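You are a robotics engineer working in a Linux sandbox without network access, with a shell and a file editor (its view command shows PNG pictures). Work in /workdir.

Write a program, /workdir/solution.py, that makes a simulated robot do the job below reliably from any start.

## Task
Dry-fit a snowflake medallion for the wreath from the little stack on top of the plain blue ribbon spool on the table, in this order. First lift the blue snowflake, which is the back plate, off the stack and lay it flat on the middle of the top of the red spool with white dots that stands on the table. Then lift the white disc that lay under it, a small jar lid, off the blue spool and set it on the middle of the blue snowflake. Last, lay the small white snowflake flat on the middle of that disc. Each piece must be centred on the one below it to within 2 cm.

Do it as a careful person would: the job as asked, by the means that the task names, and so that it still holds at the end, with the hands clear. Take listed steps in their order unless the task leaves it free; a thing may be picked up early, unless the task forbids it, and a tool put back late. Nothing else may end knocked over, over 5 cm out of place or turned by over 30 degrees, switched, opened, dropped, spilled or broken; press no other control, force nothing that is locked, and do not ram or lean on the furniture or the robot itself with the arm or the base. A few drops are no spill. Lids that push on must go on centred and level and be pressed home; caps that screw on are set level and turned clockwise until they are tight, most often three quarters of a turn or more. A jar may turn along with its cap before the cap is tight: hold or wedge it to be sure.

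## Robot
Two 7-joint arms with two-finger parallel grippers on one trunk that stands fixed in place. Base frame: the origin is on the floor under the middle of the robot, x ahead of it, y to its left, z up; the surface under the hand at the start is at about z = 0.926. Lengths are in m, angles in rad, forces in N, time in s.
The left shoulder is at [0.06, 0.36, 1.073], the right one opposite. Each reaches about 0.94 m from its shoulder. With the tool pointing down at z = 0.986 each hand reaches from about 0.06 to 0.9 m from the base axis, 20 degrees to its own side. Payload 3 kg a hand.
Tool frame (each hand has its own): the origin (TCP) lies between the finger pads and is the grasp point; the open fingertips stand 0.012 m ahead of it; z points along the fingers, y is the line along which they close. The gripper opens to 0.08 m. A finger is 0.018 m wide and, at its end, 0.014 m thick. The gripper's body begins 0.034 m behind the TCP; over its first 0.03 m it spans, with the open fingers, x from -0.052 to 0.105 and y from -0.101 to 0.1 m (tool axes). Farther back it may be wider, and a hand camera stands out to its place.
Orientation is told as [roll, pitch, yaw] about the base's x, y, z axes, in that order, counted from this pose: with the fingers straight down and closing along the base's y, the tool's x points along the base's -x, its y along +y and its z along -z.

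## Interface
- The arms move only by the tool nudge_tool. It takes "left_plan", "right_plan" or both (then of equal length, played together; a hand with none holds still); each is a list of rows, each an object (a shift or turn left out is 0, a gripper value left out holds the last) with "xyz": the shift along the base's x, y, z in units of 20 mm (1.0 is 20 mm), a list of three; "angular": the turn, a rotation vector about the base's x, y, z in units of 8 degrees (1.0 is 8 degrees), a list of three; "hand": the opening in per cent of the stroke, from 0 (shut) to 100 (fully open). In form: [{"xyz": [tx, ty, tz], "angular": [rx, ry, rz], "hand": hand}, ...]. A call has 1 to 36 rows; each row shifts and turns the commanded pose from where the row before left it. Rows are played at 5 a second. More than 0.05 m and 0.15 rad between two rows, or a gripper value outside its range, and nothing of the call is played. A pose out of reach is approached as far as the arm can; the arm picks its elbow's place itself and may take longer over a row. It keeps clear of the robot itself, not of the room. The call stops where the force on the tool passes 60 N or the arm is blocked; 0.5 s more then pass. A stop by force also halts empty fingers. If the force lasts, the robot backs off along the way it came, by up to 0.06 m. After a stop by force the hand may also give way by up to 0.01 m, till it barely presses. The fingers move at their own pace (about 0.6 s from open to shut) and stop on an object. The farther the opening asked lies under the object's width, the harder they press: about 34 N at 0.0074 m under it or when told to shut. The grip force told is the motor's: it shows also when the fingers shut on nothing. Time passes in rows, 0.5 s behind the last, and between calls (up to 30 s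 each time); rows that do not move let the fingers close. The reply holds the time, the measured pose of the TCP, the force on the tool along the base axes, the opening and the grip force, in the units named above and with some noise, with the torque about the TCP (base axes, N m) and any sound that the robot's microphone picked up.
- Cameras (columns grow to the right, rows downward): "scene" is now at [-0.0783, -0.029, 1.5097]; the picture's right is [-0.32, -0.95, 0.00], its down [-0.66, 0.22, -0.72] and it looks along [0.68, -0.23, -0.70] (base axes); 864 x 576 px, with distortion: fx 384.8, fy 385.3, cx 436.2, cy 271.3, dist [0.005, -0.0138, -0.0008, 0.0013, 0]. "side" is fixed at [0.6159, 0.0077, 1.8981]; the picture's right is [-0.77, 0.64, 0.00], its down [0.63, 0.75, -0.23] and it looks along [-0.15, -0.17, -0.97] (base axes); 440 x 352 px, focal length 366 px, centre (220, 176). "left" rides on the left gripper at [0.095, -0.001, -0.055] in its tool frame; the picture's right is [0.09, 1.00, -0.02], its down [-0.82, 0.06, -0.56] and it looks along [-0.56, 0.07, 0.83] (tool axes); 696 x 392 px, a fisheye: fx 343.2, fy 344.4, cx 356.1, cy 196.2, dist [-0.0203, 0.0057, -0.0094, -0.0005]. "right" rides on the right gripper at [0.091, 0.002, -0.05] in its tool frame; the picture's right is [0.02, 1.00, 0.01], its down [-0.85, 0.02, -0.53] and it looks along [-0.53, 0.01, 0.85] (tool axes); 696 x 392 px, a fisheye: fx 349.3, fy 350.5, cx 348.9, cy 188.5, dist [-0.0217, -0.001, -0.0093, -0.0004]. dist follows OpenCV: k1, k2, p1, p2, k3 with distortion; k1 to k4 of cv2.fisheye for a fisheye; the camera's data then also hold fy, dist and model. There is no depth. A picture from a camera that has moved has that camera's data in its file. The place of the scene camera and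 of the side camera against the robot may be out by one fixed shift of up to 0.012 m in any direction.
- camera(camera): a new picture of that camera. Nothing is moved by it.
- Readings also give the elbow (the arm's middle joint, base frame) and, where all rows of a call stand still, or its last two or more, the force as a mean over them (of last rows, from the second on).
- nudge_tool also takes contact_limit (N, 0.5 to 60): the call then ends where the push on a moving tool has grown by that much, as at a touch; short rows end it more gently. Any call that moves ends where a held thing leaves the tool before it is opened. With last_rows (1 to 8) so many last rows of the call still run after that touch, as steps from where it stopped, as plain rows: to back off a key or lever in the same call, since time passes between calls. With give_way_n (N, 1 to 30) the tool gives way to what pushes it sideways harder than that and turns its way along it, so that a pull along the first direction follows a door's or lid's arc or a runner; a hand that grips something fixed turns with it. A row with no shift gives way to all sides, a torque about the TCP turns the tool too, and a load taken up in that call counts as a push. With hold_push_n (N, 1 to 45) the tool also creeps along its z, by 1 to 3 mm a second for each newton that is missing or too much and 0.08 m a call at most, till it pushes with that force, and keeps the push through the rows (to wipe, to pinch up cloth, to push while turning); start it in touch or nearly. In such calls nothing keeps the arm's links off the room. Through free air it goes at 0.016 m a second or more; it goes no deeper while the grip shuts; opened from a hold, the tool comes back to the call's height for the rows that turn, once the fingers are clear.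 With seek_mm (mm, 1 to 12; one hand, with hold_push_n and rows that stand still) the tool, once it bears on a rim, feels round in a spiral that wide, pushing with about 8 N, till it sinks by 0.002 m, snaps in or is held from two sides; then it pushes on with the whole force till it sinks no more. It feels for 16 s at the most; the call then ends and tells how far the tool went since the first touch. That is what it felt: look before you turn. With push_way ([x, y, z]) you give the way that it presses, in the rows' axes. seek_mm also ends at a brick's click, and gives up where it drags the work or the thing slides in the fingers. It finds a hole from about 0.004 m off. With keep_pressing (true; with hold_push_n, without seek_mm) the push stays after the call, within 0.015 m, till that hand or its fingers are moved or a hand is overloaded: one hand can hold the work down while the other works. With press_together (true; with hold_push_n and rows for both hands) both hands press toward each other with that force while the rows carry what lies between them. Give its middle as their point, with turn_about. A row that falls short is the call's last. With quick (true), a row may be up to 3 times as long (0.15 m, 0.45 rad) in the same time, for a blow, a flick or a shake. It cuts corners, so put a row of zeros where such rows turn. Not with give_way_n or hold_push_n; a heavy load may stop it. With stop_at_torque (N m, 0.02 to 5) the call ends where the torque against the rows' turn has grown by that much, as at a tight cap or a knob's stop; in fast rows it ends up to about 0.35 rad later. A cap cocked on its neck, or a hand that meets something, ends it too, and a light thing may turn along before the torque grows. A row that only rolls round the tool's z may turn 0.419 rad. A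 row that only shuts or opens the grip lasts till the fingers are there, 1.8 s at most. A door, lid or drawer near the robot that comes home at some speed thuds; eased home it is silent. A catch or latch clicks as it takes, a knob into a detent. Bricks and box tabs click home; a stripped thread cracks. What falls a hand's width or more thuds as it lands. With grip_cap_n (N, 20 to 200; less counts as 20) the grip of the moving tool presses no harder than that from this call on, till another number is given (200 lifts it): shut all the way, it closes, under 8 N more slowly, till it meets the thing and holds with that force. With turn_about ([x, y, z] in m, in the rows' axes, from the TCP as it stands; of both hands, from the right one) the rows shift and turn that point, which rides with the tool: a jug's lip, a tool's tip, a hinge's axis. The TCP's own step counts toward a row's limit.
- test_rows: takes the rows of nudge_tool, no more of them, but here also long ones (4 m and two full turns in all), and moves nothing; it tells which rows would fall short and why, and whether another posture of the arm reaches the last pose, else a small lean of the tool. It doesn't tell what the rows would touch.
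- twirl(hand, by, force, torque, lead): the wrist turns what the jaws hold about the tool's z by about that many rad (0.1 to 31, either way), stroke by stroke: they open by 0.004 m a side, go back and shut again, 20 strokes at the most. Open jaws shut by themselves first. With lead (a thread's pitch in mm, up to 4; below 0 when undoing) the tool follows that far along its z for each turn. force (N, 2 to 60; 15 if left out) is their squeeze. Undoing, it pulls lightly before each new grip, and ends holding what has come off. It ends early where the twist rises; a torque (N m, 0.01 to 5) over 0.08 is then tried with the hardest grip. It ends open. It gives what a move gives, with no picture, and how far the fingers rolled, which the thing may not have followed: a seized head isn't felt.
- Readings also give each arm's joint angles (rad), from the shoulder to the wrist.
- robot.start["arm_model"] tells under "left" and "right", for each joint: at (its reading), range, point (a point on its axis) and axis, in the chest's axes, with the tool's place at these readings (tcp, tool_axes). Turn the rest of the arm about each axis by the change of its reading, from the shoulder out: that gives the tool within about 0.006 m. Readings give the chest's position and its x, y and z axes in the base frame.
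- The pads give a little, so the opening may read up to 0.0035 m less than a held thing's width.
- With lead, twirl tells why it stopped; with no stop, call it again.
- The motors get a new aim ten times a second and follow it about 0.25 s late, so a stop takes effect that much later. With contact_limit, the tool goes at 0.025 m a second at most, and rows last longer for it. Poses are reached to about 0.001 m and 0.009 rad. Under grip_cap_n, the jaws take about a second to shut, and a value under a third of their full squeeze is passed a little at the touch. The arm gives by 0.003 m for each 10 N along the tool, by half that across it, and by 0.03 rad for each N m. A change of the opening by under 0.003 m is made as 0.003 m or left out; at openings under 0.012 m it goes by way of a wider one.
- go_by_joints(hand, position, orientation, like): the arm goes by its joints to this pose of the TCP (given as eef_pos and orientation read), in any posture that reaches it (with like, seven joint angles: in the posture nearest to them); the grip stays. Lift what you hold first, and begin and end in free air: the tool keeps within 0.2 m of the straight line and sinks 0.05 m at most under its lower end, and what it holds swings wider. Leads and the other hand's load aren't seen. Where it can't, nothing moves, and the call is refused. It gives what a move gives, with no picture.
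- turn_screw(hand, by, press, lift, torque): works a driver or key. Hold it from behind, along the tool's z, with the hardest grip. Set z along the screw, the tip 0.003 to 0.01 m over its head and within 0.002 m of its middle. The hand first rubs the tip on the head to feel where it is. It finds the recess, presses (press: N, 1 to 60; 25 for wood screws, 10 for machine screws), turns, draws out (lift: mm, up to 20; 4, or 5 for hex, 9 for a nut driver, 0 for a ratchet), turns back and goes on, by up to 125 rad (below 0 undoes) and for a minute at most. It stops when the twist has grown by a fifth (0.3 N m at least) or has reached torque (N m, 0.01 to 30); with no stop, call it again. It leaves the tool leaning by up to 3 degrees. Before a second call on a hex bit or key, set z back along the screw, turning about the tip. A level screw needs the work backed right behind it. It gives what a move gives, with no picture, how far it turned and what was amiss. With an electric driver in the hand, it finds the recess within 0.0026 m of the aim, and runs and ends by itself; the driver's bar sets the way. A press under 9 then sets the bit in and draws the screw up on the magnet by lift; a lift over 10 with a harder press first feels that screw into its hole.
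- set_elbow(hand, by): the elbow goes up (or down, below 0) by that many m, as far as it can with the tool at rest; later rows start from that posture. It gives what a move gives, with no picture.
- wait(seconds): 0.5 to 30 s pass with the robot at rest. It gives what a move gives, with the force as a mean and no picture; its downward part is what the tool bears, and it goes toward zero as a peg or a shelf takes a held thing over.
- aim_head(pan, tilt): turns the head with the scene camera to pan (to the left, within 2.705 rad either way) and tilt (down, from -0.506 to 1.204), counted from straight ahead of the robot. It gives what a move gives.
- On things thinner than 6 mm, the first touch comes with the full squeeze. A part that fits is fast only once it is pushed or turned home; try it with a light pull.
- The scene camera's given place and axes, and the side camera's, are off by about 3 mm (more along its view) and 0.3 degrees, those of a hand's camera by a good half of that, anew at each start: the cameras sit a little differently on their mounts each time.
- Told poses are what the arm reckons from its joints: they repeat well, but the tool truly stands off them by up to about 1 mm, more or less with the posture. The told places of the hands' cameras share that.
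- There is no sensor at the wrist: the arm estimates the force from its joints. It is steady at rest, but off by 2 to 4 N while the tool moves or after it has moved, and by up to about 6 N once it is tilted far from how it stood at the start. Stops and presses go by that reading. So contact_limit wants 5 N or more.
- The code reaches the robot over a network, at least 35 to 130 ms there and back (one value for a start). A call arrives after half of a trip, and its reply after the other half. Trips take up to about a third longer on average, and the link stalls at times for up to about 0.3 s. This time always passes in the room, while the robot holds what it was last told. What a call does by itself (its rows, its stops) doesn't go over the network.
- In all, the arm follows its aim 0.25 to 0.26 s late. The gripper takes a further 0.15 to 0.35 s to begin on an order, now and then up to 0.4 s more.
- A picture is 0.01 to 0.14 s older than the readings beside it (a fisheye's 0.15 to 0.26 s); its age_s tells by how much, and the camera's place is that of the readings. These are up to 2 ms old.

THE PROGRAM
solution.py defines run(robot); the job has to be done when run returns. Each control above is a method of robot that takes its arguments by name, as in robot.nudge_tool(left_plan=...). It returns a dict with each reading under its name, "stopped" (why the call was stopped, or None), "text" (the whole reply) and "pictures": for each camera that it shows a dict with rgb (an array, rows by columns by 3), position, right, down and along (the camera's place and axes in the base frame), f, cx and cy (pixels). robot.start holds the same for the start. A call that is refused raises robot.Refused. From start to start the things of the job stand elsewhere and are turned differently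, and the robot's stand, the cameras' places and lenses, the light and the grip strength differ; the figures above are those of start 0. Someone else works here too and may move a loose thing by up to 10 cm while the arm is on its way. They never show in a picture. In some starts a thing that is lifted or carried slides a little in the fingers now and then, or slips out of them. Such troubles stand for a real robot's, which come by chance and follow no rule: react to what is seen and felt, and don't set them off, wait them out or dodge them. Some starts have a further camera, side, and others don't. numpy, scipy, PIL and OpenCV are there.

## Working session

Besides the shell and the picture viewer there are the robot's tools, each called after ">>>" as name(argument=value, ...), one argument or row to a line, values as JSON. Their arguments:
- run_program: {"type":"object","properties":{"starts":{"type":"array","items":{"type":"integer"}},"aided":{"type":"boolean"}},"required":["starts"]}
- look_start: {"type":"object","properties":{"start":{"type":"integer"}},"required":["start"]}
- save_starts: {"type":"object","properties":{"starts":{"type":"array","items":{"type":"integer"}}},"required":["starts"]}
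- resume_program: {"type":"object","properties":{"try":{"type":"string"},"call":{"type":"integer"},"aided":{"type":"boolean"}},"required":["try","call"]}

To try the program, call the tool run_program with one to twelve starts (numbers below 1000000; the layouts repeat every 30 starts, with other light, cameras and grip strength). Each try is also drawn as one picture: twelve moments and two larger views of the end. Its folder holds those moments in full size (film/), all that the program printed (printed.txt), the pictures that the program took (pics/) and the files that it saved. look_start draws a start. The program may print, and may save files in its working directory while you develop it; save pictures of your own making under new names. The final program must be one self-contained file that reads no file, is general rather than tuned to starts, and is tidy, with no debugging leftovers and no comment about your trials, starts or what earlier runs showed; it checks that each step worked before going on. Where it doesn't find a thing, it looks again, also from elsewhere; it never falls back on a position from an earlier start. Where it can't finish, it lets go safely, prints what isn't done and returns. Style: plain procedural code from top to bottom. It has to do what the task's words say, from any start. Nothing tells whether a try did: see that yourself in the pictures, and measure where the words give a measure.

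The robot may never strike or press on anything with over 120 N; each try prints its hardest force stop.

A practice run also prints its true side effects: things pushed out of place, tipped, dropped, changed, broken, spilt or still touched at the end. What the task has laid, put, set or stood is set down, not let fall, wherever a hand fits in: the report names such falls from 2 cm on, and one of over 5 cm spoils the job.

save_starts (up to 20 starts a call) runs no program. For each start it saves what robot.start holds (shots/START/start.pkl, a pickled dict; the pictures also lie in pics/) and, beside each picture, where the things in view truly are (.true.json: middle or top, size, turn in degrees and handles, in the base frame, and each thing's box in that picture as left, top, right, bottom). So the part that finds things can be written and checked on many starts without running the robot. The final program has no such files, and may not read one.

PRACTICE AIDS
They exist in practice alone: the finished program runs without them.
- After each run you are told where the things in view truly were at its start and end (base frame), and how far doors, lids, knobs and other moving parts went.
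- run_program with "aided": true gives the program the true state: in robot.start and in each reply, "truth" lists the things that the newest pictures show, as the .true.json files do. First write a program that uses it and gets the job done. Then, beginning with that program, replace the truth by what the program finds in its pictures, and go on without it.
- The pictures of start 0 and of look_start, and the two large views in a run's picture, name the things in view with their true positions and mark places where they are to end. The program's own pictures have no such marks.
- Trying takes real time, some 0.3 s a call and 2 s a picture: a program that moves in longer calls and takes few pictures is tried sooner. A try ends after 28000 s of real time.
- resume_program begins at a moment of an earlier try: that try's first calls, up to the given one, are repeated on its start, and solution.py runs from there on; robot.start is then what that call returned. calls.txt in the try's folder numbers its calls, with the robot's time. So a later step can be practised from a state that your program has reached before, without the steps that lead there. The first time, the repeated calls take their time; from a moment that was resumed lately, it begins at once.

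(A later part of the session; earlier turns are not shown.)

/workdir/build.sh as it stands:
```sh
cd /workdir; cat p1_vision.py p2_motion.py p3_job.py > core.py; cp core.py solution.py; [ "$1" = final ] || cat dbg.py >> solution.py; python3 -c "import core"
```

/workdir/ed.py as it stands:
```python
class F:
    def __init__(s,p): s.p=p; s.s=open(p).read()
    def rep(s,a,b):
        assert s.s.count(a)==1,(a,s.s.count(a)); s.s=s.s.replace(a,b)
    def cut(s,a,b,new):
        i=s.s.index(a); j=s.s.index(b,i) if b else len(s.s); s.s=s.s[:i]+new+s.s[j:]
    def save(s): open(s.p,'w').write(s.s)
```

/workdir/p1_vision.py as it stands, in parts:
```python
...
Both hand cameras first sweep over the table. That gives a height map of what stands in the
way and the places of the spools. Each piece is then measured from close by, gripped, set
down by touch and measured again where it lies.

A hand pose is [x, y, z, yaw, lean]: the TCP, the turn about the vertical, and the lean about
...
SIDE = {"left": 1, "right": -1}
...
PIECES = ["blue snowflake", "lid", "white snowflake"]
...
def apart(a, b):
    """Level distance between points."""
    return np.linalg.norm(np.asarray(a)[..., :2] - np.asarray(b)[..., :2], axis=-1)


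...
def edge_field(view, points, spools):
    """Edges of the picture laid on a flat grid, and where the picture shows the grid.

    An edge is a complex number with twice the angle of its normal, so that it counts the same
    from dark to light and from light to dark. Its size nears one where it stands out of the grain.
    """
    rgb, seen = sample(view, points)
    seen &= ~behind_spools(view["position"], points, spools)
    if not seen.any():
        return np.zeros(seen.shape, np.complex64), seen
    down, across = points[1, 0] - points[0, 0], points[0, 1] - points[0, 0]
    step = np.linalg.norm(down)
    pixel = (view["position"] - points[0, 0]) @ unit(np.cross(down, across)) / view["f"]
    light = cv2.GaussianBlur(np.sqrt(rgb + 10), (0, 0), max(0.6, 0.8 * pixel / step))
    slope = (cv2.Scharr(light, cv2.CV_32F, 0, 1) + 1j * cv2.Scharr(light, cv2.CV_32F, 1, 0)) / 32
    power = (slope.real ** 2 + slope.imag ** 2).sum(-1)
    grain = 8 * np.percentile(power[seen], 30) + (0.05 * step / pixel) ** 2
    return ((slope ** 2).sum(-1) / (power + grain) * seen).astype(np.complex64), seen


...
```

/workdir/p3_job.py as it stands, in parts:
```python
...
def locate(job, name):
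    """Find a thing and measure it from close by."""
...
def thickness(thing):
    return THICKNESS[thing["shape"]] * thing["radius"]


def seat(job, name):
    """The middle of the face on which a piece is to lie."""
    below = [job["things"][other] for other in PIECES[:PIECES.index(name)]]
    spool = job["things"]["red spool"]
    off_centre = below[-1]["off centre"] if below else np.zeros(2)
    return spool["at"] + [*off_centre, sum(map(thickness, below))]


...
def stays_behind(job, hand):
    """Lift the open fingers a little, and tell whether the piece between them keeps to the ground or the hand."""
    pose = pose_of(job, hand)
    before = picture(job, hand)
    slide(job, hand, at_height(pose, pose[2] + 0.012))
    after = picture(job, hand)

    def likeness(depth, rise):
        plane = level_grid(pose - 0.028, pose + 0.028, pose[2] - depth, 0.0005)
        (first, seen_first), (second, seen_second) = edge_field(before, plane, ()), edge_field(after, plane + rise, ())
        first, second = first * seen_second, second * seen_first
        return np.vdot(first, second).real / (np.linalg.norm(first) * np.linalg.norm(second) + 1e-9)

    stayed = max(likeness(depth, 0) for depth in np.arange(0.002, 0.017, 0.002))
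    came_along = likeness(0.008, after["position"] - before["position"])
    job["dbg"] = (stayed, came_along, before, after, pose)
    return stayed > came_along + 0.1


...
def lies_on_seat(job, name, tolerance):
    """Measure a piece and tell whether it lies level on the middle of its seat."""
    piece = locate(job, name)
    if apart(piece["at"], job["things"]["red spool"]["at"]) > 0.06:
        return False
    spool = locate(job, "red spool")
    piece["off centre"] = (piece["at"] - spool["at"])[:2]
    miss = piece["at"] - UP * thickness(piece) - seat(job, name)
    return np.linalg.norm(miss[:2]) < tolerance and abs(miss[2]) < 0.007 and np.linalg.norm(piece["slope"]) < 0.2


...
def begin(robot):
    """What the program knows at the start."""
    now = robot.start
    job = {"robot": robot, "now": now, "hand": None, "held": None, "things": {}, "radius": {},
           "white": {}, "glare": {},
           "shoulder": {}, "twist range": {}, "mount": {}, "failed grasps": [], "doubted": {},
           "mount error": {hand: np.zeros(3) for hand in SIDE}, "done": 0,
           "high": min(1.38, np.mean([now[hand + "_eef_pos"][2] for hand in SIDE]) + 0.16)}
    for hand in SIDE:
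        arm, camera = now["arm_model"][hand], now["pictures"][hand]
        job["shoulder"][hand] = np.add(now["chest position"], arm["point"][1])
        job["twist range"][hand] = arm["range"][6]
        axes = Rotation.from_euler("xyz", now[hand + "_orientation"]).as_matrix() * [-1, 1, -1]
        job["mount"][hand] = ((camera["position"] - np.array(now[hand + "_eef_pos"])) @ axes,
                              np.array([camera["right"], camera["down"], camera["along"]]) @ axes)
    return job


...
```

>>> run_program(
  starts=[45,56,75,100],
  aided=true,
)

```text
start 45: the program ran to its end; ended at 221 s after 115 calls; force stops 0; side effects: none; picture: runs/042_start45/film.png
truly, at the start (base frame, m): blue snowflake ornament middle [0.694, 0.051, 0.836], turned -87.0 degrees; spare dotted ribbon spool middle [0.666, -0.152, 0.83], turned -138.0 degrees; white jar lid middle [0.694, 0.049, 0.804], turned -87.0 degrees; white snowflake ornament middle [0.541, -0.177, 0.798], turned -94.0 degrees; spare plain ribbon spool middle [0.69, 0.119, 0.83], turned -87.0 degrees; red hat mesh square middle [0.759, -0.338, 0.822], its own corners [[0.634, -0.308, 0.855], [0.641, -0.383, 0.869], [0.884, -0.364, 0.872], [0.877, -0.284, 0.856]], 54% lying open; mesh square middle [0.805, -0.499, 0.822], its own corners [[0.678, -0.478, 0.855], [0.69, -0.552, 0.869], [0.931, -0.516, 0.872], [0.918, -0.437, 0.856]], 54% lying open; cutting mat middle [0.891, 0.221, 0.797], turned -87.0 degrees; wire clip jaw middle [0.778, 0.478, 0.806], turned to -0.0 degrees (shut 0.0, open 30.0); wire clip middle [0.785, 0.48, 0.81], turned -101.0 degrees; zip tie middle [0.918, 0.135, 0.824]
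truly, at the end (base frame, m): blue snowflake ornament middle [0.667, -0.153, 0.864], turned -48.0 degrees; spare dotted ribbon spool middle [0.666, -0.152, 0.83], turned -138.0 degrees; white jar lid middle [0.668, -0.153, 0.871], turned -87.0 degrees; white snowflake ornament middle [0.668, -0.154, 0.878], turned -94.0 degrees
truly, parts that move: wire clip jaw turns from 0 (shut) to 30 (open) degrees: -0 at the start, -0 to -0 on the way, -0 at the end
The medallion is stacked.

start 56: the program ran to its end; ended at 265 s after 135 calls; force stops 0; side effects: none; picture: runs/042_start56/film.png
truly, at the start (base frame, m): blue snowflake ornament middle [0.65, 0.022, 0.849], turned -95.0 degrees; spare dotted ribbon spool middle [0.649, -0.136, 0.841], turned 113.0 degrees; white jar lid middle [0.649, 0.012, 0.814], turned -95.0 degrees; white snowflake ornament middle [0.414, 0.103, 0.809], turned -8.0 degrees; red hat mesh square middle [0.662, -0.382, 0.832], its own corners [[0.54, -0.336, 0.866], [0.538, -0.411, 0.88], [0.783, -0.425, 0.883], [0.786, -0.344, 0.867]], 54% lying open; spare plain ribbon spool middle [0.655, 0.083, 0.841], turned -95.0 degrees; wire clip jaw middle [0.791, 0.431, 0.817], turned to -0.0 degrees (shut 0.0, open 30.0); wire clip middle [0.798, 0.431, 0.821], turned -109.0 degrees; mesh petal middle [0.866, -0.11, 0.832], its own corners [[0.875, -0.037, 0.827], [0.85, -0.179, 0.836], [0.859, -0.181, 0.841], [0.881, -0.038, 0.827]], 61% lying open; left mouse button middle [0.756, 0.503, 0.83], slid to -0.0 (shut 0.0, open 0.001); wire clip middle [0.794, 0.451, 0.814], turned 68.0 degrees; wire clip jaw middle [0.802, 0.451, 0.814], turned to -0.0 degrees (shut 0.0, open 30.0); mesh petal middle [0.891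, -0.157, 0.834], its own corners [[0.885, -0.098, 0.837], [0.882, -0.228, 0.836], [0.895, -0.229, 0.842], [0.898, -0.099, 0.843]], 62% lying open; scroll wheel middle [0.751, 0.516, 0.827], turned to 0.0 degrees (shut 0.0, open 360.0); right mouse button middle [0.755, 0.529, 0.83], slid to -0.0 (shut 0.0, open 0.001); wire clip middle [0.816, 0.467, 0.814], turned 71.0 degrees
truly, at the end (base frame, m): blue snowflake ornament middle [0.648, -0.137, 0.875], turned -95.0 degrees; spare dotted ribbon spool middle [0.648, -0.136, 0.841], turned 113.0 degrees; white jar lid middle [0.648, -0.137, 0.882], turned 165.0 degrees; white snowflake ornament middle [0.647, -0.136, 0.89], turned -25.0 degrees; white mesh roll middle [0.61, 0.802, 0.934], turned 47.0 degrees; mesh square middle [0.685, -0.549, 0.832], its own corners [[0.561, -0.511, 0.866], [0.564, -0.586, 0.88], [0.81, -0.584, 0.883], [0.807, -0.502, 0.867]], 54% lying open; red hat mesh square middle [0.662, -0.382, 0.832], its own corners [[0.54, -0.336, 0.866], [0.538, -0.411, 0.88], [0.783, -0.425, 0.883], [0.786, -0.344, 0.867]], 54% lying open
truly, parts that move: wire clip jaw turns from 0 (shut) to 30 (open) degrees: -0 at the start, -0 to -0 on the way, -0 at the end; left mouse button slides from 0 (shut) to 1 (open) mm: -0 at the start, -0 to -0 on the way, -0 at the end; wire clip jaw turns from 0 (shut) to 30 (open) degrees: -0 at the start, -0 to -0 on the way, -0 at the end; scroll wheel turns from 0 (shut) to 360 (open) degrees: 0 at the start, 0 to 0 on the way, 0 at the end; right mouse button slides from 0 (shut) to 1 (open) mm: -0 at the start, -0 to -0 on the way, -0 at the end
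Trying again: the white snowflake slipped out of the fingers
The medallion is stacked.

start 75: the program ran to its end; ended at 225 s after 115 calls; force stops 0; side effects: none; picture: runs/042_start75/film.png
truly, at the start (base frame, m): blue snowflake ornament middle [0.694, 0.054, 0.837], turned -87.0 degrees; spare dotted ribbon spool middle [0.666, -0.152, 0.83], turned -138.0 degrees; white jar lid middle [0.694, 0.048, 0.804], turned -87.0 degrees; white snowflake ornament middle [0.541, -0.177, 0.798], turned -94.0 degrees; spare plain ribbon spool middle [0.69, 0.119, 0.83], turned -87.0 degrees; red hat mesh square middle [0.759, -0.338, 0.822], its own corners [[0.634, -0.308, 0.855], [0.641, -0.383, 0.869], [0.884, -0.364, 0.872], [0.877, -0.284, 0.856]], 54% lying open; cutting mat middle [0.891, 0.221, 0.797], turned -87.0 degrees; wire clip middle [0.785, 0.48, 0.81], turned -101.0 degrees; wire clip jaw middle [0.778, 0.478, 0.806], turned to -0.0 degrees (shut 0.0, open 30.0); wire clip middle [0.778, 0.498, 0.803], turned 75.0 degrees; wire clip jaw middle [0.786, 0.5, 0.803], turned to -0.0 degrees (shut 0.0, open 30.0)
truly, at the end (base frame, m): blue snowflake ornament middle [0.665, -0.155, 0.864], turned -40.0 degrees; spare dotted ribbon spool middle [0.666, -0.152, 0.83], turned -138.0 degrees; white jar lid middle [0.665, -0.155, 0.871], turned -88.0 degrees; white snowflake ornament middle [0.664, -0.155, 0.878], turned -94.0 degrees
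truly, parts that move: wire clip jaw turns from 0 (shut) to 30 (open) degrees: -0 at the start, -0 to -0 on the way, -0 at the end; wire clip jaw turns from 0 (shut) to 30 (open) degrees: -0 at the start, -0 to -0 on the way, -0 at the end; wire clip jaw turns from 0 (shut) to 30 (open) degrees: -0 at the start, -0 to -0 on the way, -0 at the end
The medallion is stacked.

start 100: the program ran to its end; ended at 220 s after 115 calls; force stops 0; side effects: none; picture: runs/042_start100/film.png
truly, at the start (base frame, m): blue snowflake ornament middle [0.633, -0.055, 0.838], turned -94.0 degrees; spare dotted ribbon spool middle [0.635, -0.276, 0.831], turned -143.0 degrees; white jar lid middle [0.632, -0.061, 0.805], turned -94.0 degrees; white snowflake ornament middle [0.348, -0.065, 0.799], turned -174.0 degrees; spare plain ribbon spool middle [0.637, 0.01, 0.831], turned -94.0 degrees; wire clip middle [0.771, 0.361, 0.811], turned -108.0 degrees; wire clip jaw middle [0.764, 0.361, 0.807], turned to -0.0 degrees (shut 0.0, open 30.0); cutting mat middle [0.848, 0.091, 0.798], turned -94.0 degrees; red hat mesh square middle [0.655, -0.455, 0.823], its own corners [[0.533, -0.411, 0.857], [0.532, -0.487, 0.871], [0.778, -0.495, 0.873], [0.779, -0.414, 0.857]], 54% lying open; wire clip middle [0.766, 0.38, 0.804], turned 69.0 degrees; wire clip jaw middle [0.774, 0.381, 0.804], turned to -0.0 degrees (shut 0.0, open 30.0); left mouse button middle [0.727, 0.432, 0.821], slid to -0.0 (shut 0.0, open 0.001); zip tie middle [0.866, 0.001, 0.825]; scroll wheel middle [0.721, 0.445, 0.818], turned to 0.0 degrees (shut 0.0, open 360.0); wire clip middle [0.788, 0.397, 0.804], turned 72.0 degrees; wire clip middle [0.806, 0.383, 0.804], turned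 64.0 degrees
truly, at the end (base frame, m): blue snowflake ornament middle [0.635, -0.276, 0.865], turned -54.0 degrees; spare dotted ribbon spool middle [0.635, -0.276, 0.831], turned -143.0 degrees; white jar lid middle [0.636, -0.278, 0.872], turned -93.0 degrees; white snowflake ornament middle [0.637, -0.278, 0.88], turned -174.0 degrees
truly, parts that move: wire clip jaw turns from 0 (shut) to 30 (open) degrees: -0 at the start, -0 to -0 on the way, -0 at the end; wire clip jaw turns from 0 (shut) to 30 (open) degrees: -0 at the start, -0 to -0 on the way, -0 at the end; left mouse button slides from 0 (shut) to 1 (open) mm: -0 at the start, -0 to -0 on the way, -0 at the end; scroll wheel turns from 0 (shut) to 360 (open) degrees: 0 at the start, 0 to 0 on the way, 0 at the end; wire clip jaw turns from 0 (shut) to 30 (open) degrees: -0 at the start, -0 to -0 on the way, -0 at the end
The medallion is stacked.
```

```bash
cd /workdir && python3 - <<'E'
from ed import F
f=F('p1_vision.py')
f.rep('''way and the places of the spools. Each piece is then measured from close by, gripped, set
down by touch and measured again where it lies.
''','''way and the places of the spools. Each piece is then measured from close by, gripped, let
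down onto its seat and measured again where it lies. A step that fails is done over.
''')
f.rep('''    slope = (cv2.Scharr(light''','''    gradient = (cv2.Scharr(light''')
f.rep('''    power = (slope.real ** 2 + slope.imag ** 2).sum(-1)''','''    power = (gradient.real ** 2 + gradient.imag ** 2).sum(-1)''')
f.rep('''    return ((slope ** 2).sum(-1) /''','''    return ((gradient ** 2).sum(-1) /''')
f.save()
f=F('p3_job.py')
f.rep('''    job["dbg"] = (stayed, came_along, before, after, pose)
''','')
f.rep('''    piece = locate(job, name)
    if apart(piece["at"], job["things"]["red spool"]["at"]) > 0.06:
        return False
    spool = locate(job, "red spool")
    piece["off centre"] = (piece["at"] - spool["at"])[:2]
''','''    piece = locate(job, name)
    if apart(piece["at"], job["things"]["red spool"]["at"]) > 0.06:
        return False
    job["off centre"][name] = (piece["at"] - locate(job, "red spool")["at"])[:2]
''')
f.rep('''    below = [job["things"][other] for other in PIECES[:PIECES.index(name)]]
    spool = job["things"]["red spool"]
    off_centre = below[-1]["off centre"] if below else np.zeros(2)
    return spool["at"] + [*off_centre, sum(map(thickness, below))]
''','''    below = PIECES[:PIECES.index(name)]
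    off_centre = job["off centre"][below[-1]] if below else np.zeros(2)
    return job["things"]["red spool"]["at"] + [*off_centre, sum(thickness(job["things"][other]) for other in below)]
''')
f.cut('''    job = {"robot": robot, "now": now''','''           "high": min''','''    job = {"robot": robot, "now": now, "hand": None, "held": None, "done": 0,
           "things": {}, "radius": {}, "off centre": {}, "doubted": {}, "failed grasps": [],
           "shoulder": {}, "twist range": {}, "white": {}, "glare": {}, "mount": {},
           "mount error": {hand: np.zeros(3) for hand in SIDE},
''')
f.save()
E
bash build.sh final; awk 'length>120{print FILENAME": "FNR}' solution.py; python3 -m pyflakes solution.py 2>&1 | head; grep -n -i -E "dbg|truth|open\(|pickle|start [0-9]|trial" solution.py; wc -l solution.py; cp solution.py /tmp/final_v1.py
```

```text
python3.13: No module named pyflakes
313:    def agreement(trial):
314:        edge = (on_top(trial, points) - thing["at"]) @ tip.T
315:        expected = (normals * np.exp(1j * trial["yaw"])).conj() ** 2
1206 solution.py
```

```bash
cd /workdir && sed -i 's/\btrial\b/guess/g' p1_vision.py && bash build.sh final && python3 - <<'E'
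import ast,collections
t=ast.parse(open('solution.py').read())
used=collections.Counter(n.id for n in ast.walk(t) if isinstance(n,ast.Name) and isinstance(n.ctx,ast.Load))
for n in t.body:
    if isinstance(n,ast.FunctionDef):
        if not used[n.name]: print('unused fn',n.name)
        st={x.id for x in ast.walk(n) if isinstance(x,ast.Name) and isinstance(x.ctx,ast.Store)}|{a.arg for a in n.args.args}
        ld={x.id for x in ast.walk(n) if isinstance(x,ast.Name) and isinstance(x.ctx,ast.Load)}
        if st-ld-{'_'}: print(n.name,st-ld)
    if isinstance(n,ast.Assign):
        for x in ast.walk(n):
            if isinstance(x,ast.Name) and isinstance(x.ctx,ast.Store) and not used[x.id]: print('unused',x.id)
E
cp solution.py /tmp/final_v1.py
```

```text
unused fn run
```

>>> run_program(
  starts=[210,211,212,213,214,215,216,217,218,219],
)

```text
start 210: the program ran to its end; ended at 202 s after 111 calls; force stops 0; side effects: none; picture: runs/043_start210/film.png
truly, at the start (base frame, m): blue snowflake ornament middle [0.677, 0.076, 1.016], turned -95.0 degrees; spare dotted ribbon spool middle [0.757, -0.113, 0.965], turned -5.0 degrees; white jar lid middle [0.677, 0.076, 1.008], turned -95.0 degrees; white snowflake ornament middle [0.458, -0.315, 0.928], turned -175.0 degrees; spare plain ribbon spool middle [0.677, 0.076, 0.965], turned -95.0 degrees; funnel middle [0.413, -0.534, 0.993], turned 127.0 degrees; red hat mesh square middle [0.687, -0.458, 0.955], its own corners [[0.548, -0.404, 0.994], [0.545, -0.491, 1.01], [0.826, -0.507, 1.013], [0.829, -0.413, 0.995]], 54% lying open
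truly, at the end (base frame, m): blue snowflake ornament middle [0.758, -0.112, 1.003], turned -95.0 degrees; spare dotted ribbon spool middle [0.757, -0.113, 0.965], turned -5.0 degrees; white jar lid middle [0.761, -0.113, 1.012], turned -95.0 degrees; white snowflake ornament middle [0.761, -0.116, 1.021], turned -175.0 degrees; funnel middle [0.413, -0.534, 0.993], turned 127.0 degrees
The medallion is stacked.

start 211: the program ran to its end; ended at 207 s after 111 calls; force stops 0; side effects: none; picture: runs/043_start211/film.png
truly, at the start (base frame, m): blue snowflake ornament middle [0.648, 0.163, 1.036], turned -86.0 degrees; spare dotted ribbon spool middle [0.768, -0.022, 0.983], turned 119.0 degrees; white jar lid middle [0.648, 0.163, 1.028], turned -86.0 degrees; white snowflake ornament middle [0.427, 0.086, 0.946], turned -128.0 degrees; spare plain ribbon spool middle [0.648, 0.163, 0.983], turned -86.0 degrees; wire clip jaw middle [0.74, 0.577, 0.957], turned to -0.0 degrees (shut 0.0, open 30.0); wire clip middle [0.749, 0.579, 0.958], turned -98.0 degrees; left mouse button middle [0.688, 0.654, 0.972], slid to -0.0 (shut 0.0, open 0.001); scroll wheel middle [0.68, 0.667, 0.968], turned to 0.0 degrees (shut 0.0, open 360.0); wire clip middle [0.738, 0.6, 0.952], turned 77.0 degrees; wire clip jaw middle [0.747, 0.602, 0.952], turned to -0.0 degrees (shut 0.0, open 30.0); right mouse button middle [0.683, 0.682, 0.972], slid to -0.0 (shut 0.0, open 0.001); computer mouse middle [0.713, 0.673, 0.965], turned -80.0 degrees; wire clip middle [0.761, 0.622, 0.952], turned 80.0 degrees; wire clip jaw middle [0.77, 0.625, 0.952], turned to -0.0 degrees (shut 0.0, open 30.0); wire clip middle [0.783, 0.61, 0.952], turned 71.0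 degrees
truly, at the end (base frame, m): blue snowflake ornament middle [0.768, -0.022, 1.023], turned -96.0 degrees; spare dotted ribbon spool middle [0.768, -0.022, 0.983], turned 119.0 degrees; white jar lid middle [0.769, -0.022, 1.032], turned -96.0 degrees; white snowflake ornament middle [0.767, -0.021, 1.041], turned -147.0 degrees; white mesh roll middle [0.473, 0.822, 1.086], turned 46.0 degrees
truly, parts that move: wire clip jaw turns from 0 (shut) to 30 (open) degrees: -0 at the start, -0 to -0 on the way, -0 at the end; left mouse button slides from 0 (shut) to 1 (open) mm: -0 at the start, -0 to -0 on the way, -0 at the end; scroll wheel turns from 0 (shut) to 360 (open) degrees: 0 at the start, 0 to 0 on the way, 0 at the end; wire clip jaw turns from 0 (shut) to 30 (open) degrees: -0 at the start, -0 to -0 on the way, -0 at the end; right mouse button slides from 0 (shut) to 1 (open) mm: -0 at the start, -0 to -0 on the way, -0 at the end; wire clip jaw turns from 0 (shut) to 30 (open) degrees: -0 at the start, -0 to -0 on the way, -0 at the end
The medallion is stacked.

start 212: the program ran to its end; ended at 204 s after 111 calls; force stops 0; side effects: none; picture: runs/043_start212/film.png
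truly, at the start (base frame, m): blue snowflake ornament middle [0.69, 0.026, 1.064], turned -96.0 degrees; spare dotted ribbon spool middle [0.642, -0.23, 1.01], turned 52.0 degrees; white jar lid middle [0.69, 0.026, 1.055], turned -96.0 degrees; white snowflake ornament middle [0.4, -0.281, 0.972], turned -20.0 degrees; white mesh roll middle [0.472, -0.458, 1.114], turned -139.0 degrees; spare plain ribbon spool middle [0.69, 0.026, 1.01], turned -96.0 degrees; red hat mesh square middle [0.691, -0.497, 0.998], its own corners [[0.556, -0.442, 1.036], [0.552, -0.528, 1.052], [0.827, -0.547, 1.055], [0.831, -0.455, 1.037]], 55% lying open
truly, at the end (base frame, m): blue snowflake ornament middle [0.642, -0.231, 1.051], turned -95.0 degrees; spare dotted ribbon spool middle [0.642, -0.23, 1.01], turned 52.0 degrees; white jar lid middle [0.642, -0.226, 1.06], turned -96.0 degrees; white snowflake ornament middle [0.641, -0.225, 1.069], turned -20.0 degrees; white mesh roll middle [0.472, -0.458, 1.114], turned -139.0 degrees
The medallion is stacked.

start 213: the program ran to its end; ended at 226 s after 117 calls; force stops 0; side effects: none; picture: runs/043_start213/film.png
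truly, at the start (base frame, m): blue snowflake ornament middle [0.697, -0.074, 0.824], turned -93.0 degrees; spare dotted ribbon spool middle [0.776, -0.16, 0.843], turned 173.0 degrees; white jar lid middle [0.699, -0.062, 0.816], turned -96.0 degrees; white snowflake ornament middle [0.512, -0.191, 0.81], turned -99.0 degrees; red mesh roll middle [0.424, -0.407, 0.935], turned -48.0 degrees; glue bottle middle [0.574, 0.065, 0.891], turned -110.0 degrees; red hat mesh square middle [0.703, -0.463, 0.834], its own corners [[0.581, -0.413, 0.868], [0.577, -0.489, 0.883], [0.825, -0.509, 0.885], [0.829, -0.427, 0.869]], 54% lying open; spare plain ribbon spool middle [0.707, 0.008, 0.843], turned -96.0 degrees; mesh square middle [0.723, -0.632, 0.834], its own corners [[0.598, -0.591, 0.868], [0.599, -0.667, 0.883], [0.848, -0.67, 0.885], [0.847, -0.588, 0.869]], 54% lying open; mesh petal middle [0.916, -0.193, 0.833], its own corners [[0.926, -0.119, 0.829], [0.897, -0.262, 0.838], [0.906, -0.264, 0.843], [0.933, -0.12, 0.829]], 61% lying open; mesh petal middle [0.939, -0.241, 0.836], its own corners [[0.935, -0.181, 0.839], [0.928, -0.312, 0.838], [0.942, -0.314, 0.844], [0.948, -0.182, 0.845]], 62% lying open; mesh petal middle [0.972, -0.288, 0.824], its own corners [[0.956, -0.225, 0.83], [0.976, -0.367, 0.826], [0.989, -0.366, 0.828], [0.969, -0.224, 0.833]], 66% lying open
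truly, at the end (base frame, m): blue snowflake ornament middle [0.776, -0.16, 0.877], turned -93.0 degrees; spare dotted ribbon spool middle [0.776, -0.16, 0.843], turned 173.0 degrees; white jar lid middle [0.776, -0.16, 0.884], turned -102.0 degrees; white snowflake ornament middle [0.778, -0.16, 0.892], turned -103.0 degrees; red mesh roll middle [0.424, -0.407, 0.935], turned -48.0 degrees
The medallion is stacked.

start 214: the program ran to its end; ended at 202 s after 111 calls; force stops 0; side effects: none; picture: runs/043_start214/film.png
truly, at the start (base frame, m): blue snowflake ornament middle [0.692, 0.133, 0.972], turned -91.0 degrees; spare dotted ribbon spool middle [0.728, -0.085, 0.923], turned 168.0 degrees; white jar lid middle [0.692, 0.133, 0.964], turned -91.0 degrees; white snowflake ornament middle [0.422, -0.126, 0.888], turned 129.0 degrees; glue bottle middle [0.52, -0.269, 0.976], turned -173.0 degrees; red hat mesh square middle [0.732, -0.374, 0.914], its own corners [[0.596, -0.331, 0.951], [0.599, -0.414, 0.966], [0.867, -0.413, 0.969], [0.865, -0.323, 0.952]], 54% lying open; spare plain ribbon spool middle [0.692, 0.133, 0.923], turned -91.0 degrees; mesh petal middle [0.936, -0.063, 0.913], its own corners [[0.94, 0.017, 0.908], [0.922, -0.139, 0.918], [0.932, -0.14, 0.924], [0.947, 0.016, 0.909]], 61% lying open; mesh petal middle [0.965, -0.113, 0.916], its own corners [[0.956, -0.049, 0.919], [0.961, -0.191, 0.918], [0.975, -0.191, 0.924], [0.97, -0.049, 0.926]], 62% lying open; mesh square middle [0.769, -0.554, 0.914], its own corners [[0.631, -0.521, 0.951], [0.639, -0.603, 0.967], [0.907, -0.583, 0.969], [0.898, -0.494, 0.952]], 54% lying open; mesh petal middle [1.005, -0.161, 0.903], its own corners [[0.982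, -0.095, 0.91], [1.017, -0.246, 0.905], [1.031, -0.243, 0.908], [0.996, -0.092, 0.913]], 66% lying open
truly, at the end (base frame, m): blue snowflake ornament middle [0.728, -0.087, 0.96], turned 89.0 degrees; spare dotted ribbon spool middle [0.728, -0.085, 0.923], turned 168.0 degrees; white jar lid middle [0.724, -0.089, 0.968], turned 64.0 degrees; white snowflake ornament middle [0.723, -0.09, 0.976], turned 128.0 degrees; glue bottle middle [0.52, -0.269, 0.976], turned -173.0 degrees
The medallion is stacked.

start 215: the program ran to its end; ended at 208 s after 111 calls; force stops 0; side effects: none; picture: runs/043_start215/film.png
truly, at the start (base frame, m): blue snowflake ornament middle [0.694, 0.118, 0.968], turned -89.0 degrees; spare dotted ribbon spool middle [0.676, -0.128, 0.918], turned -97.0 degrees; white jar lid middle [0.694, 0.118, 0.96], turned -89.0 degrees; white snowflake ornament middle [0.538, -0.243, 0.883], turned 133.0 degrees; glue bottle middle [0.55, -0.378, 0.972], turned 105.0 degrees; spare plain ribbon spool middle [0.694, 0.118, 0.918], turned -89.0 degrees; red hat mesh square middle [0.756, -0.392, 0.909], its own corners [[0.618, -0.355, 0.946], [0.624, -0.438, 0.962], [0.895, -0.425, 0.964], [0.888, -0.335, 0.947]], 54% lying open
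truly, at the end (base frame, m): blue snowflake ornament middle [0.677, -0.128, 0.955], turned -89.0 degrees; spare dotted ribbon spool middle [0.676, -0.128, 0.918], turned -97.0 degrees; white jar lid middle [0.678, -0.129, 0.964], turned -99.0 degrees; white snowflake ornament middle [0.679, -0.128, 0.972], turned 133.0 degrees; glue bottle middle [0.55, -0.378, 0.972], turned 105.0 degrees
The medallion is stacked.

start 216: the program ran to its end; ended at 194 s after 111 calls; force stops 0; side effects: none; picture: runs/043_start216/film.png
truly, at the start (base frame, m): blue snowflake ornament middle [0.665, 0.092, 0.918], turned -90.0 degrees; spare dotted ribbon spool middle [0.655, -0.187, 0.872], turned -177.0 degrees; white jar lid middle [0.665, 0.092, 0.911], turned -90.0 degrees; white snowflake ornament middle [0.36, -0.098, 0.839], turned -152.0 degrees; funnel middle [0.482, -0.367, 0.898], turned -111.0 degrees; spare plain ribbon spool middle [0.665, 0.092, 0.872], turned -90.0 degrees; red hat mesh square middle [0.716, -0.384, 0.863], its own corners [[0.587, -0.347, 0.898], [0.591, -0.425, 0.913], [0.844, -0.417, 0.915], [0.84, -0.333, 0.899]], 54% lying open; mesh square middle [0.756, -0.553, 0.863], its own corners [[0.625, -0.525, 0.898], [0.634, -0.603, 0.913], [0.886, -0.577, 0.915], [0.876, -0.493, 0.899]], 54% lying open; cutting mat middle [0.877, 0.189, 0.838], turned -90.0 degrees; zip tie middle [0.901, 0.098, 0.866]; wire clip jaw middle [0.772, 0.461, 0.847], turned to -0.0 degrees (shut 0.0, open 30.0); wire clip middle [0.78, 0.462, 0.851], turned -104.0 degrees; zip tie middle [0.905, 0.053, 0.866]; mesh petal middle [0.9, -0.086, 0.863], its own corners [[0.902, -0.01, 0.858], [0.889, -0.158, 0.867], [0.899, -0.159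, 0.873], [0.909, -0.011, 0.858]], 61% lying open; wire clip middle [0.773, 0.481, 0.845], turned 73.0 degrees; mesh petal middle [0.929, -0.132, 0.865], its own corners [[0.919, -0.072, 0.868], [0.927, -0.206, 0.867], [0.94, -0.205, 0.873], [0.932, -0.072, 0.874]], 62% lying open
truly, at the end (base frame, m): blue snowflake ornament middle [0.656, -0.187, 0.907], turned -90.0 degrees; spare dotted ribbon spool middle [0.655, -0.187, 0.872], turned -177.0 degrees; white jar lid middle [0.656, -0.188, 0.915], turned -89.0 degrees; white snowflake ornament middle [0.657, -0.188, 0.922], turned -152.0 degrees; funnel middle [0.482, -0.367, 0.898], turned -111.0 degrees
truly, parts that move: wire clip jaw turns from 0 (shut) to 30 (open) degrees: -0 at the start, -0 to -0 on the way, -0 at the end; left mouse button slides from 0 (shut) to 1 (open) mm: -0 at the start, -0 to -0 on the way, -0 at the end; scroll wheel turns from 0 (shut) to 360 (open) degrees: 0 at the start, 0 to 0 on the way, 0 at the end; right mouse button slides from 0 (shut) to 1 (open) mm: -0 at the start, -0 to -0 on the way, -0 at the end
The medallion is stacked.

start 217: the program ran to its end; ended at 199 s after 111 calls; force stops 0; side effects: none; picture: runs/043_start217/film.png
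truly, at the start (base frame, m): blue snowflake ornament middle [0.63, 0.038, 0.998], turned -92.0 degrees; spare dotted ribbon spool middle [0.714, -0.107, 0.948], turned 46.0 degrees; white jar lid middle [0.63, 0.038, 0.99], turned -92.0 degrees; white snowflake ornament middle [0.422, -0.274, 0.912], turned -166.0 degrees; spare plain ribbon spool middle [0.63, 0.038, 0.948], turned -92.0 degrees; red hat mesh square middle [0.666, -0.481, 0.938], its own corners [[0.527, -0.436, 0.976], [0.529, -0.521, 0.992], [0.804, -0.522, 0.995], [0.802, -0.431, 0.977]], 54% lying open; cutting mat middle [0.864, 0.136, 0.911], turned -92.0 degrees; wire clip jaw middle [0.761, 0.434, 0.923], turned to -0.0 degrees (shut 0.0, open 30.0); wire clip middle [0.77, 0.435, 0.924], turned -105.0 degrees; zip tie middle [0.886, 0.034, 0.941]; wire clip middle [0.762, 0.457, 0.918], turned 71.0 degrees; wire clip jaw middle [0.771, 0.458, 0.918], turned to -0.0 degrees (shut 0.0, open 30.0); zip tie head end middle [0.895, 0.04, 0.932]; left mouse button middle [0.716, 0.514, 0.936], slid to -0.0 (shut 0.0, open 0.001); zip tie middle [0.889, -0.016, 0.941]; zip tie middle [0.922, 0.053, 0.941]
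truly, at the end (base frame, m): blue snowflake ornament middle [0.714, -0.106, 0.986], turned -92.0 degrees; spare dotted ribbon spool middle [0.714, -0.107, 0.948], turned 46.0 degrees; white jar lid middle [0.72, -0.102, 0.994], turned -91.0 degrees; white snowflake ornament middle [0.72, -0.101, 1.002], turned -166.0 degrees; red hat mesh square middle [0.666, -0.481, 0.938], its own corners [[0.527, -0.436, 0.976], [0.529, -0.521, 0.992], [0.804, -0.522, 0.995], [0.802, -0.431, 0.977]], 54% lying open
truly, parts that move: wire clip jaw turns from 0 (shut) to 30 (open) degrees: -0 at the start, -0 to -0 on the way, -0 at the end; wire clip jaw turns from 0 (shut) to 30 (open) degrees: -0 at the start, -0 to -0 on the way, -0 at the end; left mouse button slides from 0 (shut) to 1 (open) mm: -0 at the start, -0 to -0 on the way, -0 at the end; scroll wheel turns from 0 (shut) to 360 (open) degrees: 0 at the start, 0 to 0 on the way, 0 at the end; right mouse button slides from 0 (shut) to 1 (open) mm: -0 at the start, -0 to -0 on the way, -0 at the end
The medallion is stacked.

start 218: the program ran to its end; ended at 199 s after 111 calls; force stops 0; side effects: none; picture: runs/043_start218/film.png
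truly, at the start (base frame, m): blue snowflake ornament middle [0.67, 0.071, 1.004], turned -90.0 degrees; spare dotted ribbon spool middle [0.732, -0.074, 0.954], turned -52.0 degrees; white jar lid middle [0.67, 0.071, 0.996], turned -90.0 degrees; white snowflake ornament middle [0.483, -0.019, 0.918], turned -41.0 degrees; spare plain ribbon spool middle [0.67, 0.071, 0.954], turned -90.0 degrees; red hat mesh square middle [0.725, -0.451, 0.944], its own corners [[0.584, -0.411, 0.982], [0.589, -0.496, 0.998], [0.866, -0.487, 1.001], [0.861, -0.395, 0.983]], 54% lying open; wire clip jaw middle [0.788, 0.475, 0.928], turned to -0.0 degrees (shut 0.0, open 30.0); wire clip middle [0.797, 0.476, 0.93], turned -102.0 degrees; left mouse button middle [0.739, 0.553, 0.942], slid to -0.0 (shut 0.0, open 0.001); scroll wheel middle [0.732, 0.567, 0.939], turned to 0.0 degrees (shut 0.0, open 360.0); wire clip middle [0.788, 0.498, 0.923], turned 73.0 degrees; wire clip jaw middle [0.797, 0.499, 0.923], turned to -0.0 degrees (shut 0.0, open 30.0); right mouse button middle [0.736, 0.583, 0.942], slid to -0.0 (shut 0.0, open 0.001); computer mouse middle [0.768, 0.571, 0.936], turned -84.0 degrees; wire clip middle [0.812, 0.518, 0.923], turned 76.0 degrees
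truly, at the end (base frame, m): blue snowflake ornament middle [0.732, -0.073, 0.992], turned -90.0 degrees; spare dotted ribbon spool middle [0.732, -0.074, 0.954], turned -52.0 degrees; white jar lid middle [0.732, -0.072, 1.0], turned -90.0 degrees; white snowflake ornament middle [0.731, -0.072, 1.009], turned -40.0 degrees
truly, parts that move: wire clip jaw turns from 0 (shut) to 30 (open) degrees: -0 at the start, -0 to -0 on the way, -0 at the end; left mouse button slides from 0 (shut) to 1 (open) mm: -0 at the start, -0 to -0 on the way, -0 at the end; scroll wheel turns from 0 (shut) to 360 (open) degrees: 0 at the start, 0 to 0 on the way, 0 at the end; wire clip jaw turns from 0 (shut) to 30 (open) degrees: -0 at the start, -0 to -0 on the way, -0 at the end; right mouse button slides from 0 (shut) to 1 (open) mm: -0 at the start, -0 to -0 on the way, -0 at the end
The medallion is stacked.

start 219: the program ran to its end; ended at 210 s after 111 calls; force stops 0; side effects: none; picture: runs/043_start219/film.png
truly, at the start (base frame, m): blue snowflake ornament middle [0.694, 0.135, 0.918], turned -90.0 degrees; spare dotted ribbon spool middle [0.761, -0.03, 0.871], turned 3.0 degrees; white jar lid middle [0.694, 0.135, 0.91], turned -90.0 degrees; white snowflake ornament middle [0.535, -0.127, 0.838], turned -144.0 degrees; glue bottle middle [0.522, 0.274, 0.921], turned -91.0 degrees; spare plain ribbon spool middle [0.694, 0.135, 0.871], turned -90.0 degrees; funnel middle [0.508, -0.335, 0.897], turned 54.0 degrees; red hat mesh square middle [0.745, -0.344, 0.862], its own corners [[0.616, -0.307, 0.897], [0.62, -0.385, 0.912], [0.875, -0.377, 0.914], [0.87, -0.292, 0.898]], 54% lying open
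truly, at the end (base frame, m): blue snowflake ornament middle [0.761, -0.03, 0.906], turned -90.0 degrees; spare dotted ribbon spool middle [0.761, -0.03, 0.871], turned 3.0 degrees; white jar lid middle [0.76, -0.032, 0.914], turned 92.0 degrees; white snowflake ornament middle [0.76, -0.033, 0.921], turned -144.0 degrees; funnel middle [0.508, -0.335, 0.897], turned 54.0 degrees; glue bottle middle [0.522, 0.274, 0.921], turned -91.0 degrees
The medallion is stacked.
```

View /workdir/runs/043_start217/film.png

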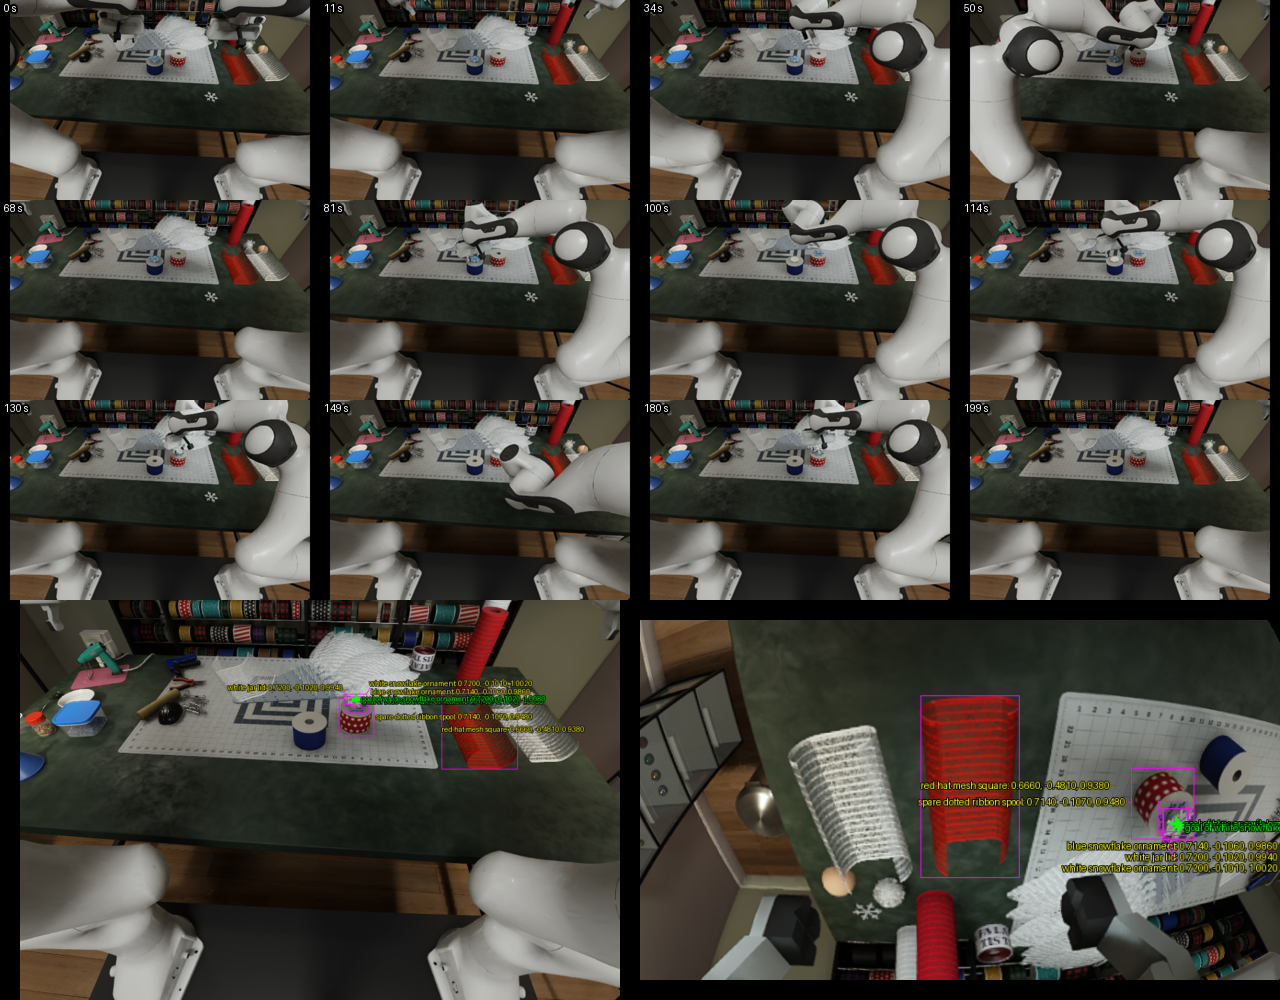

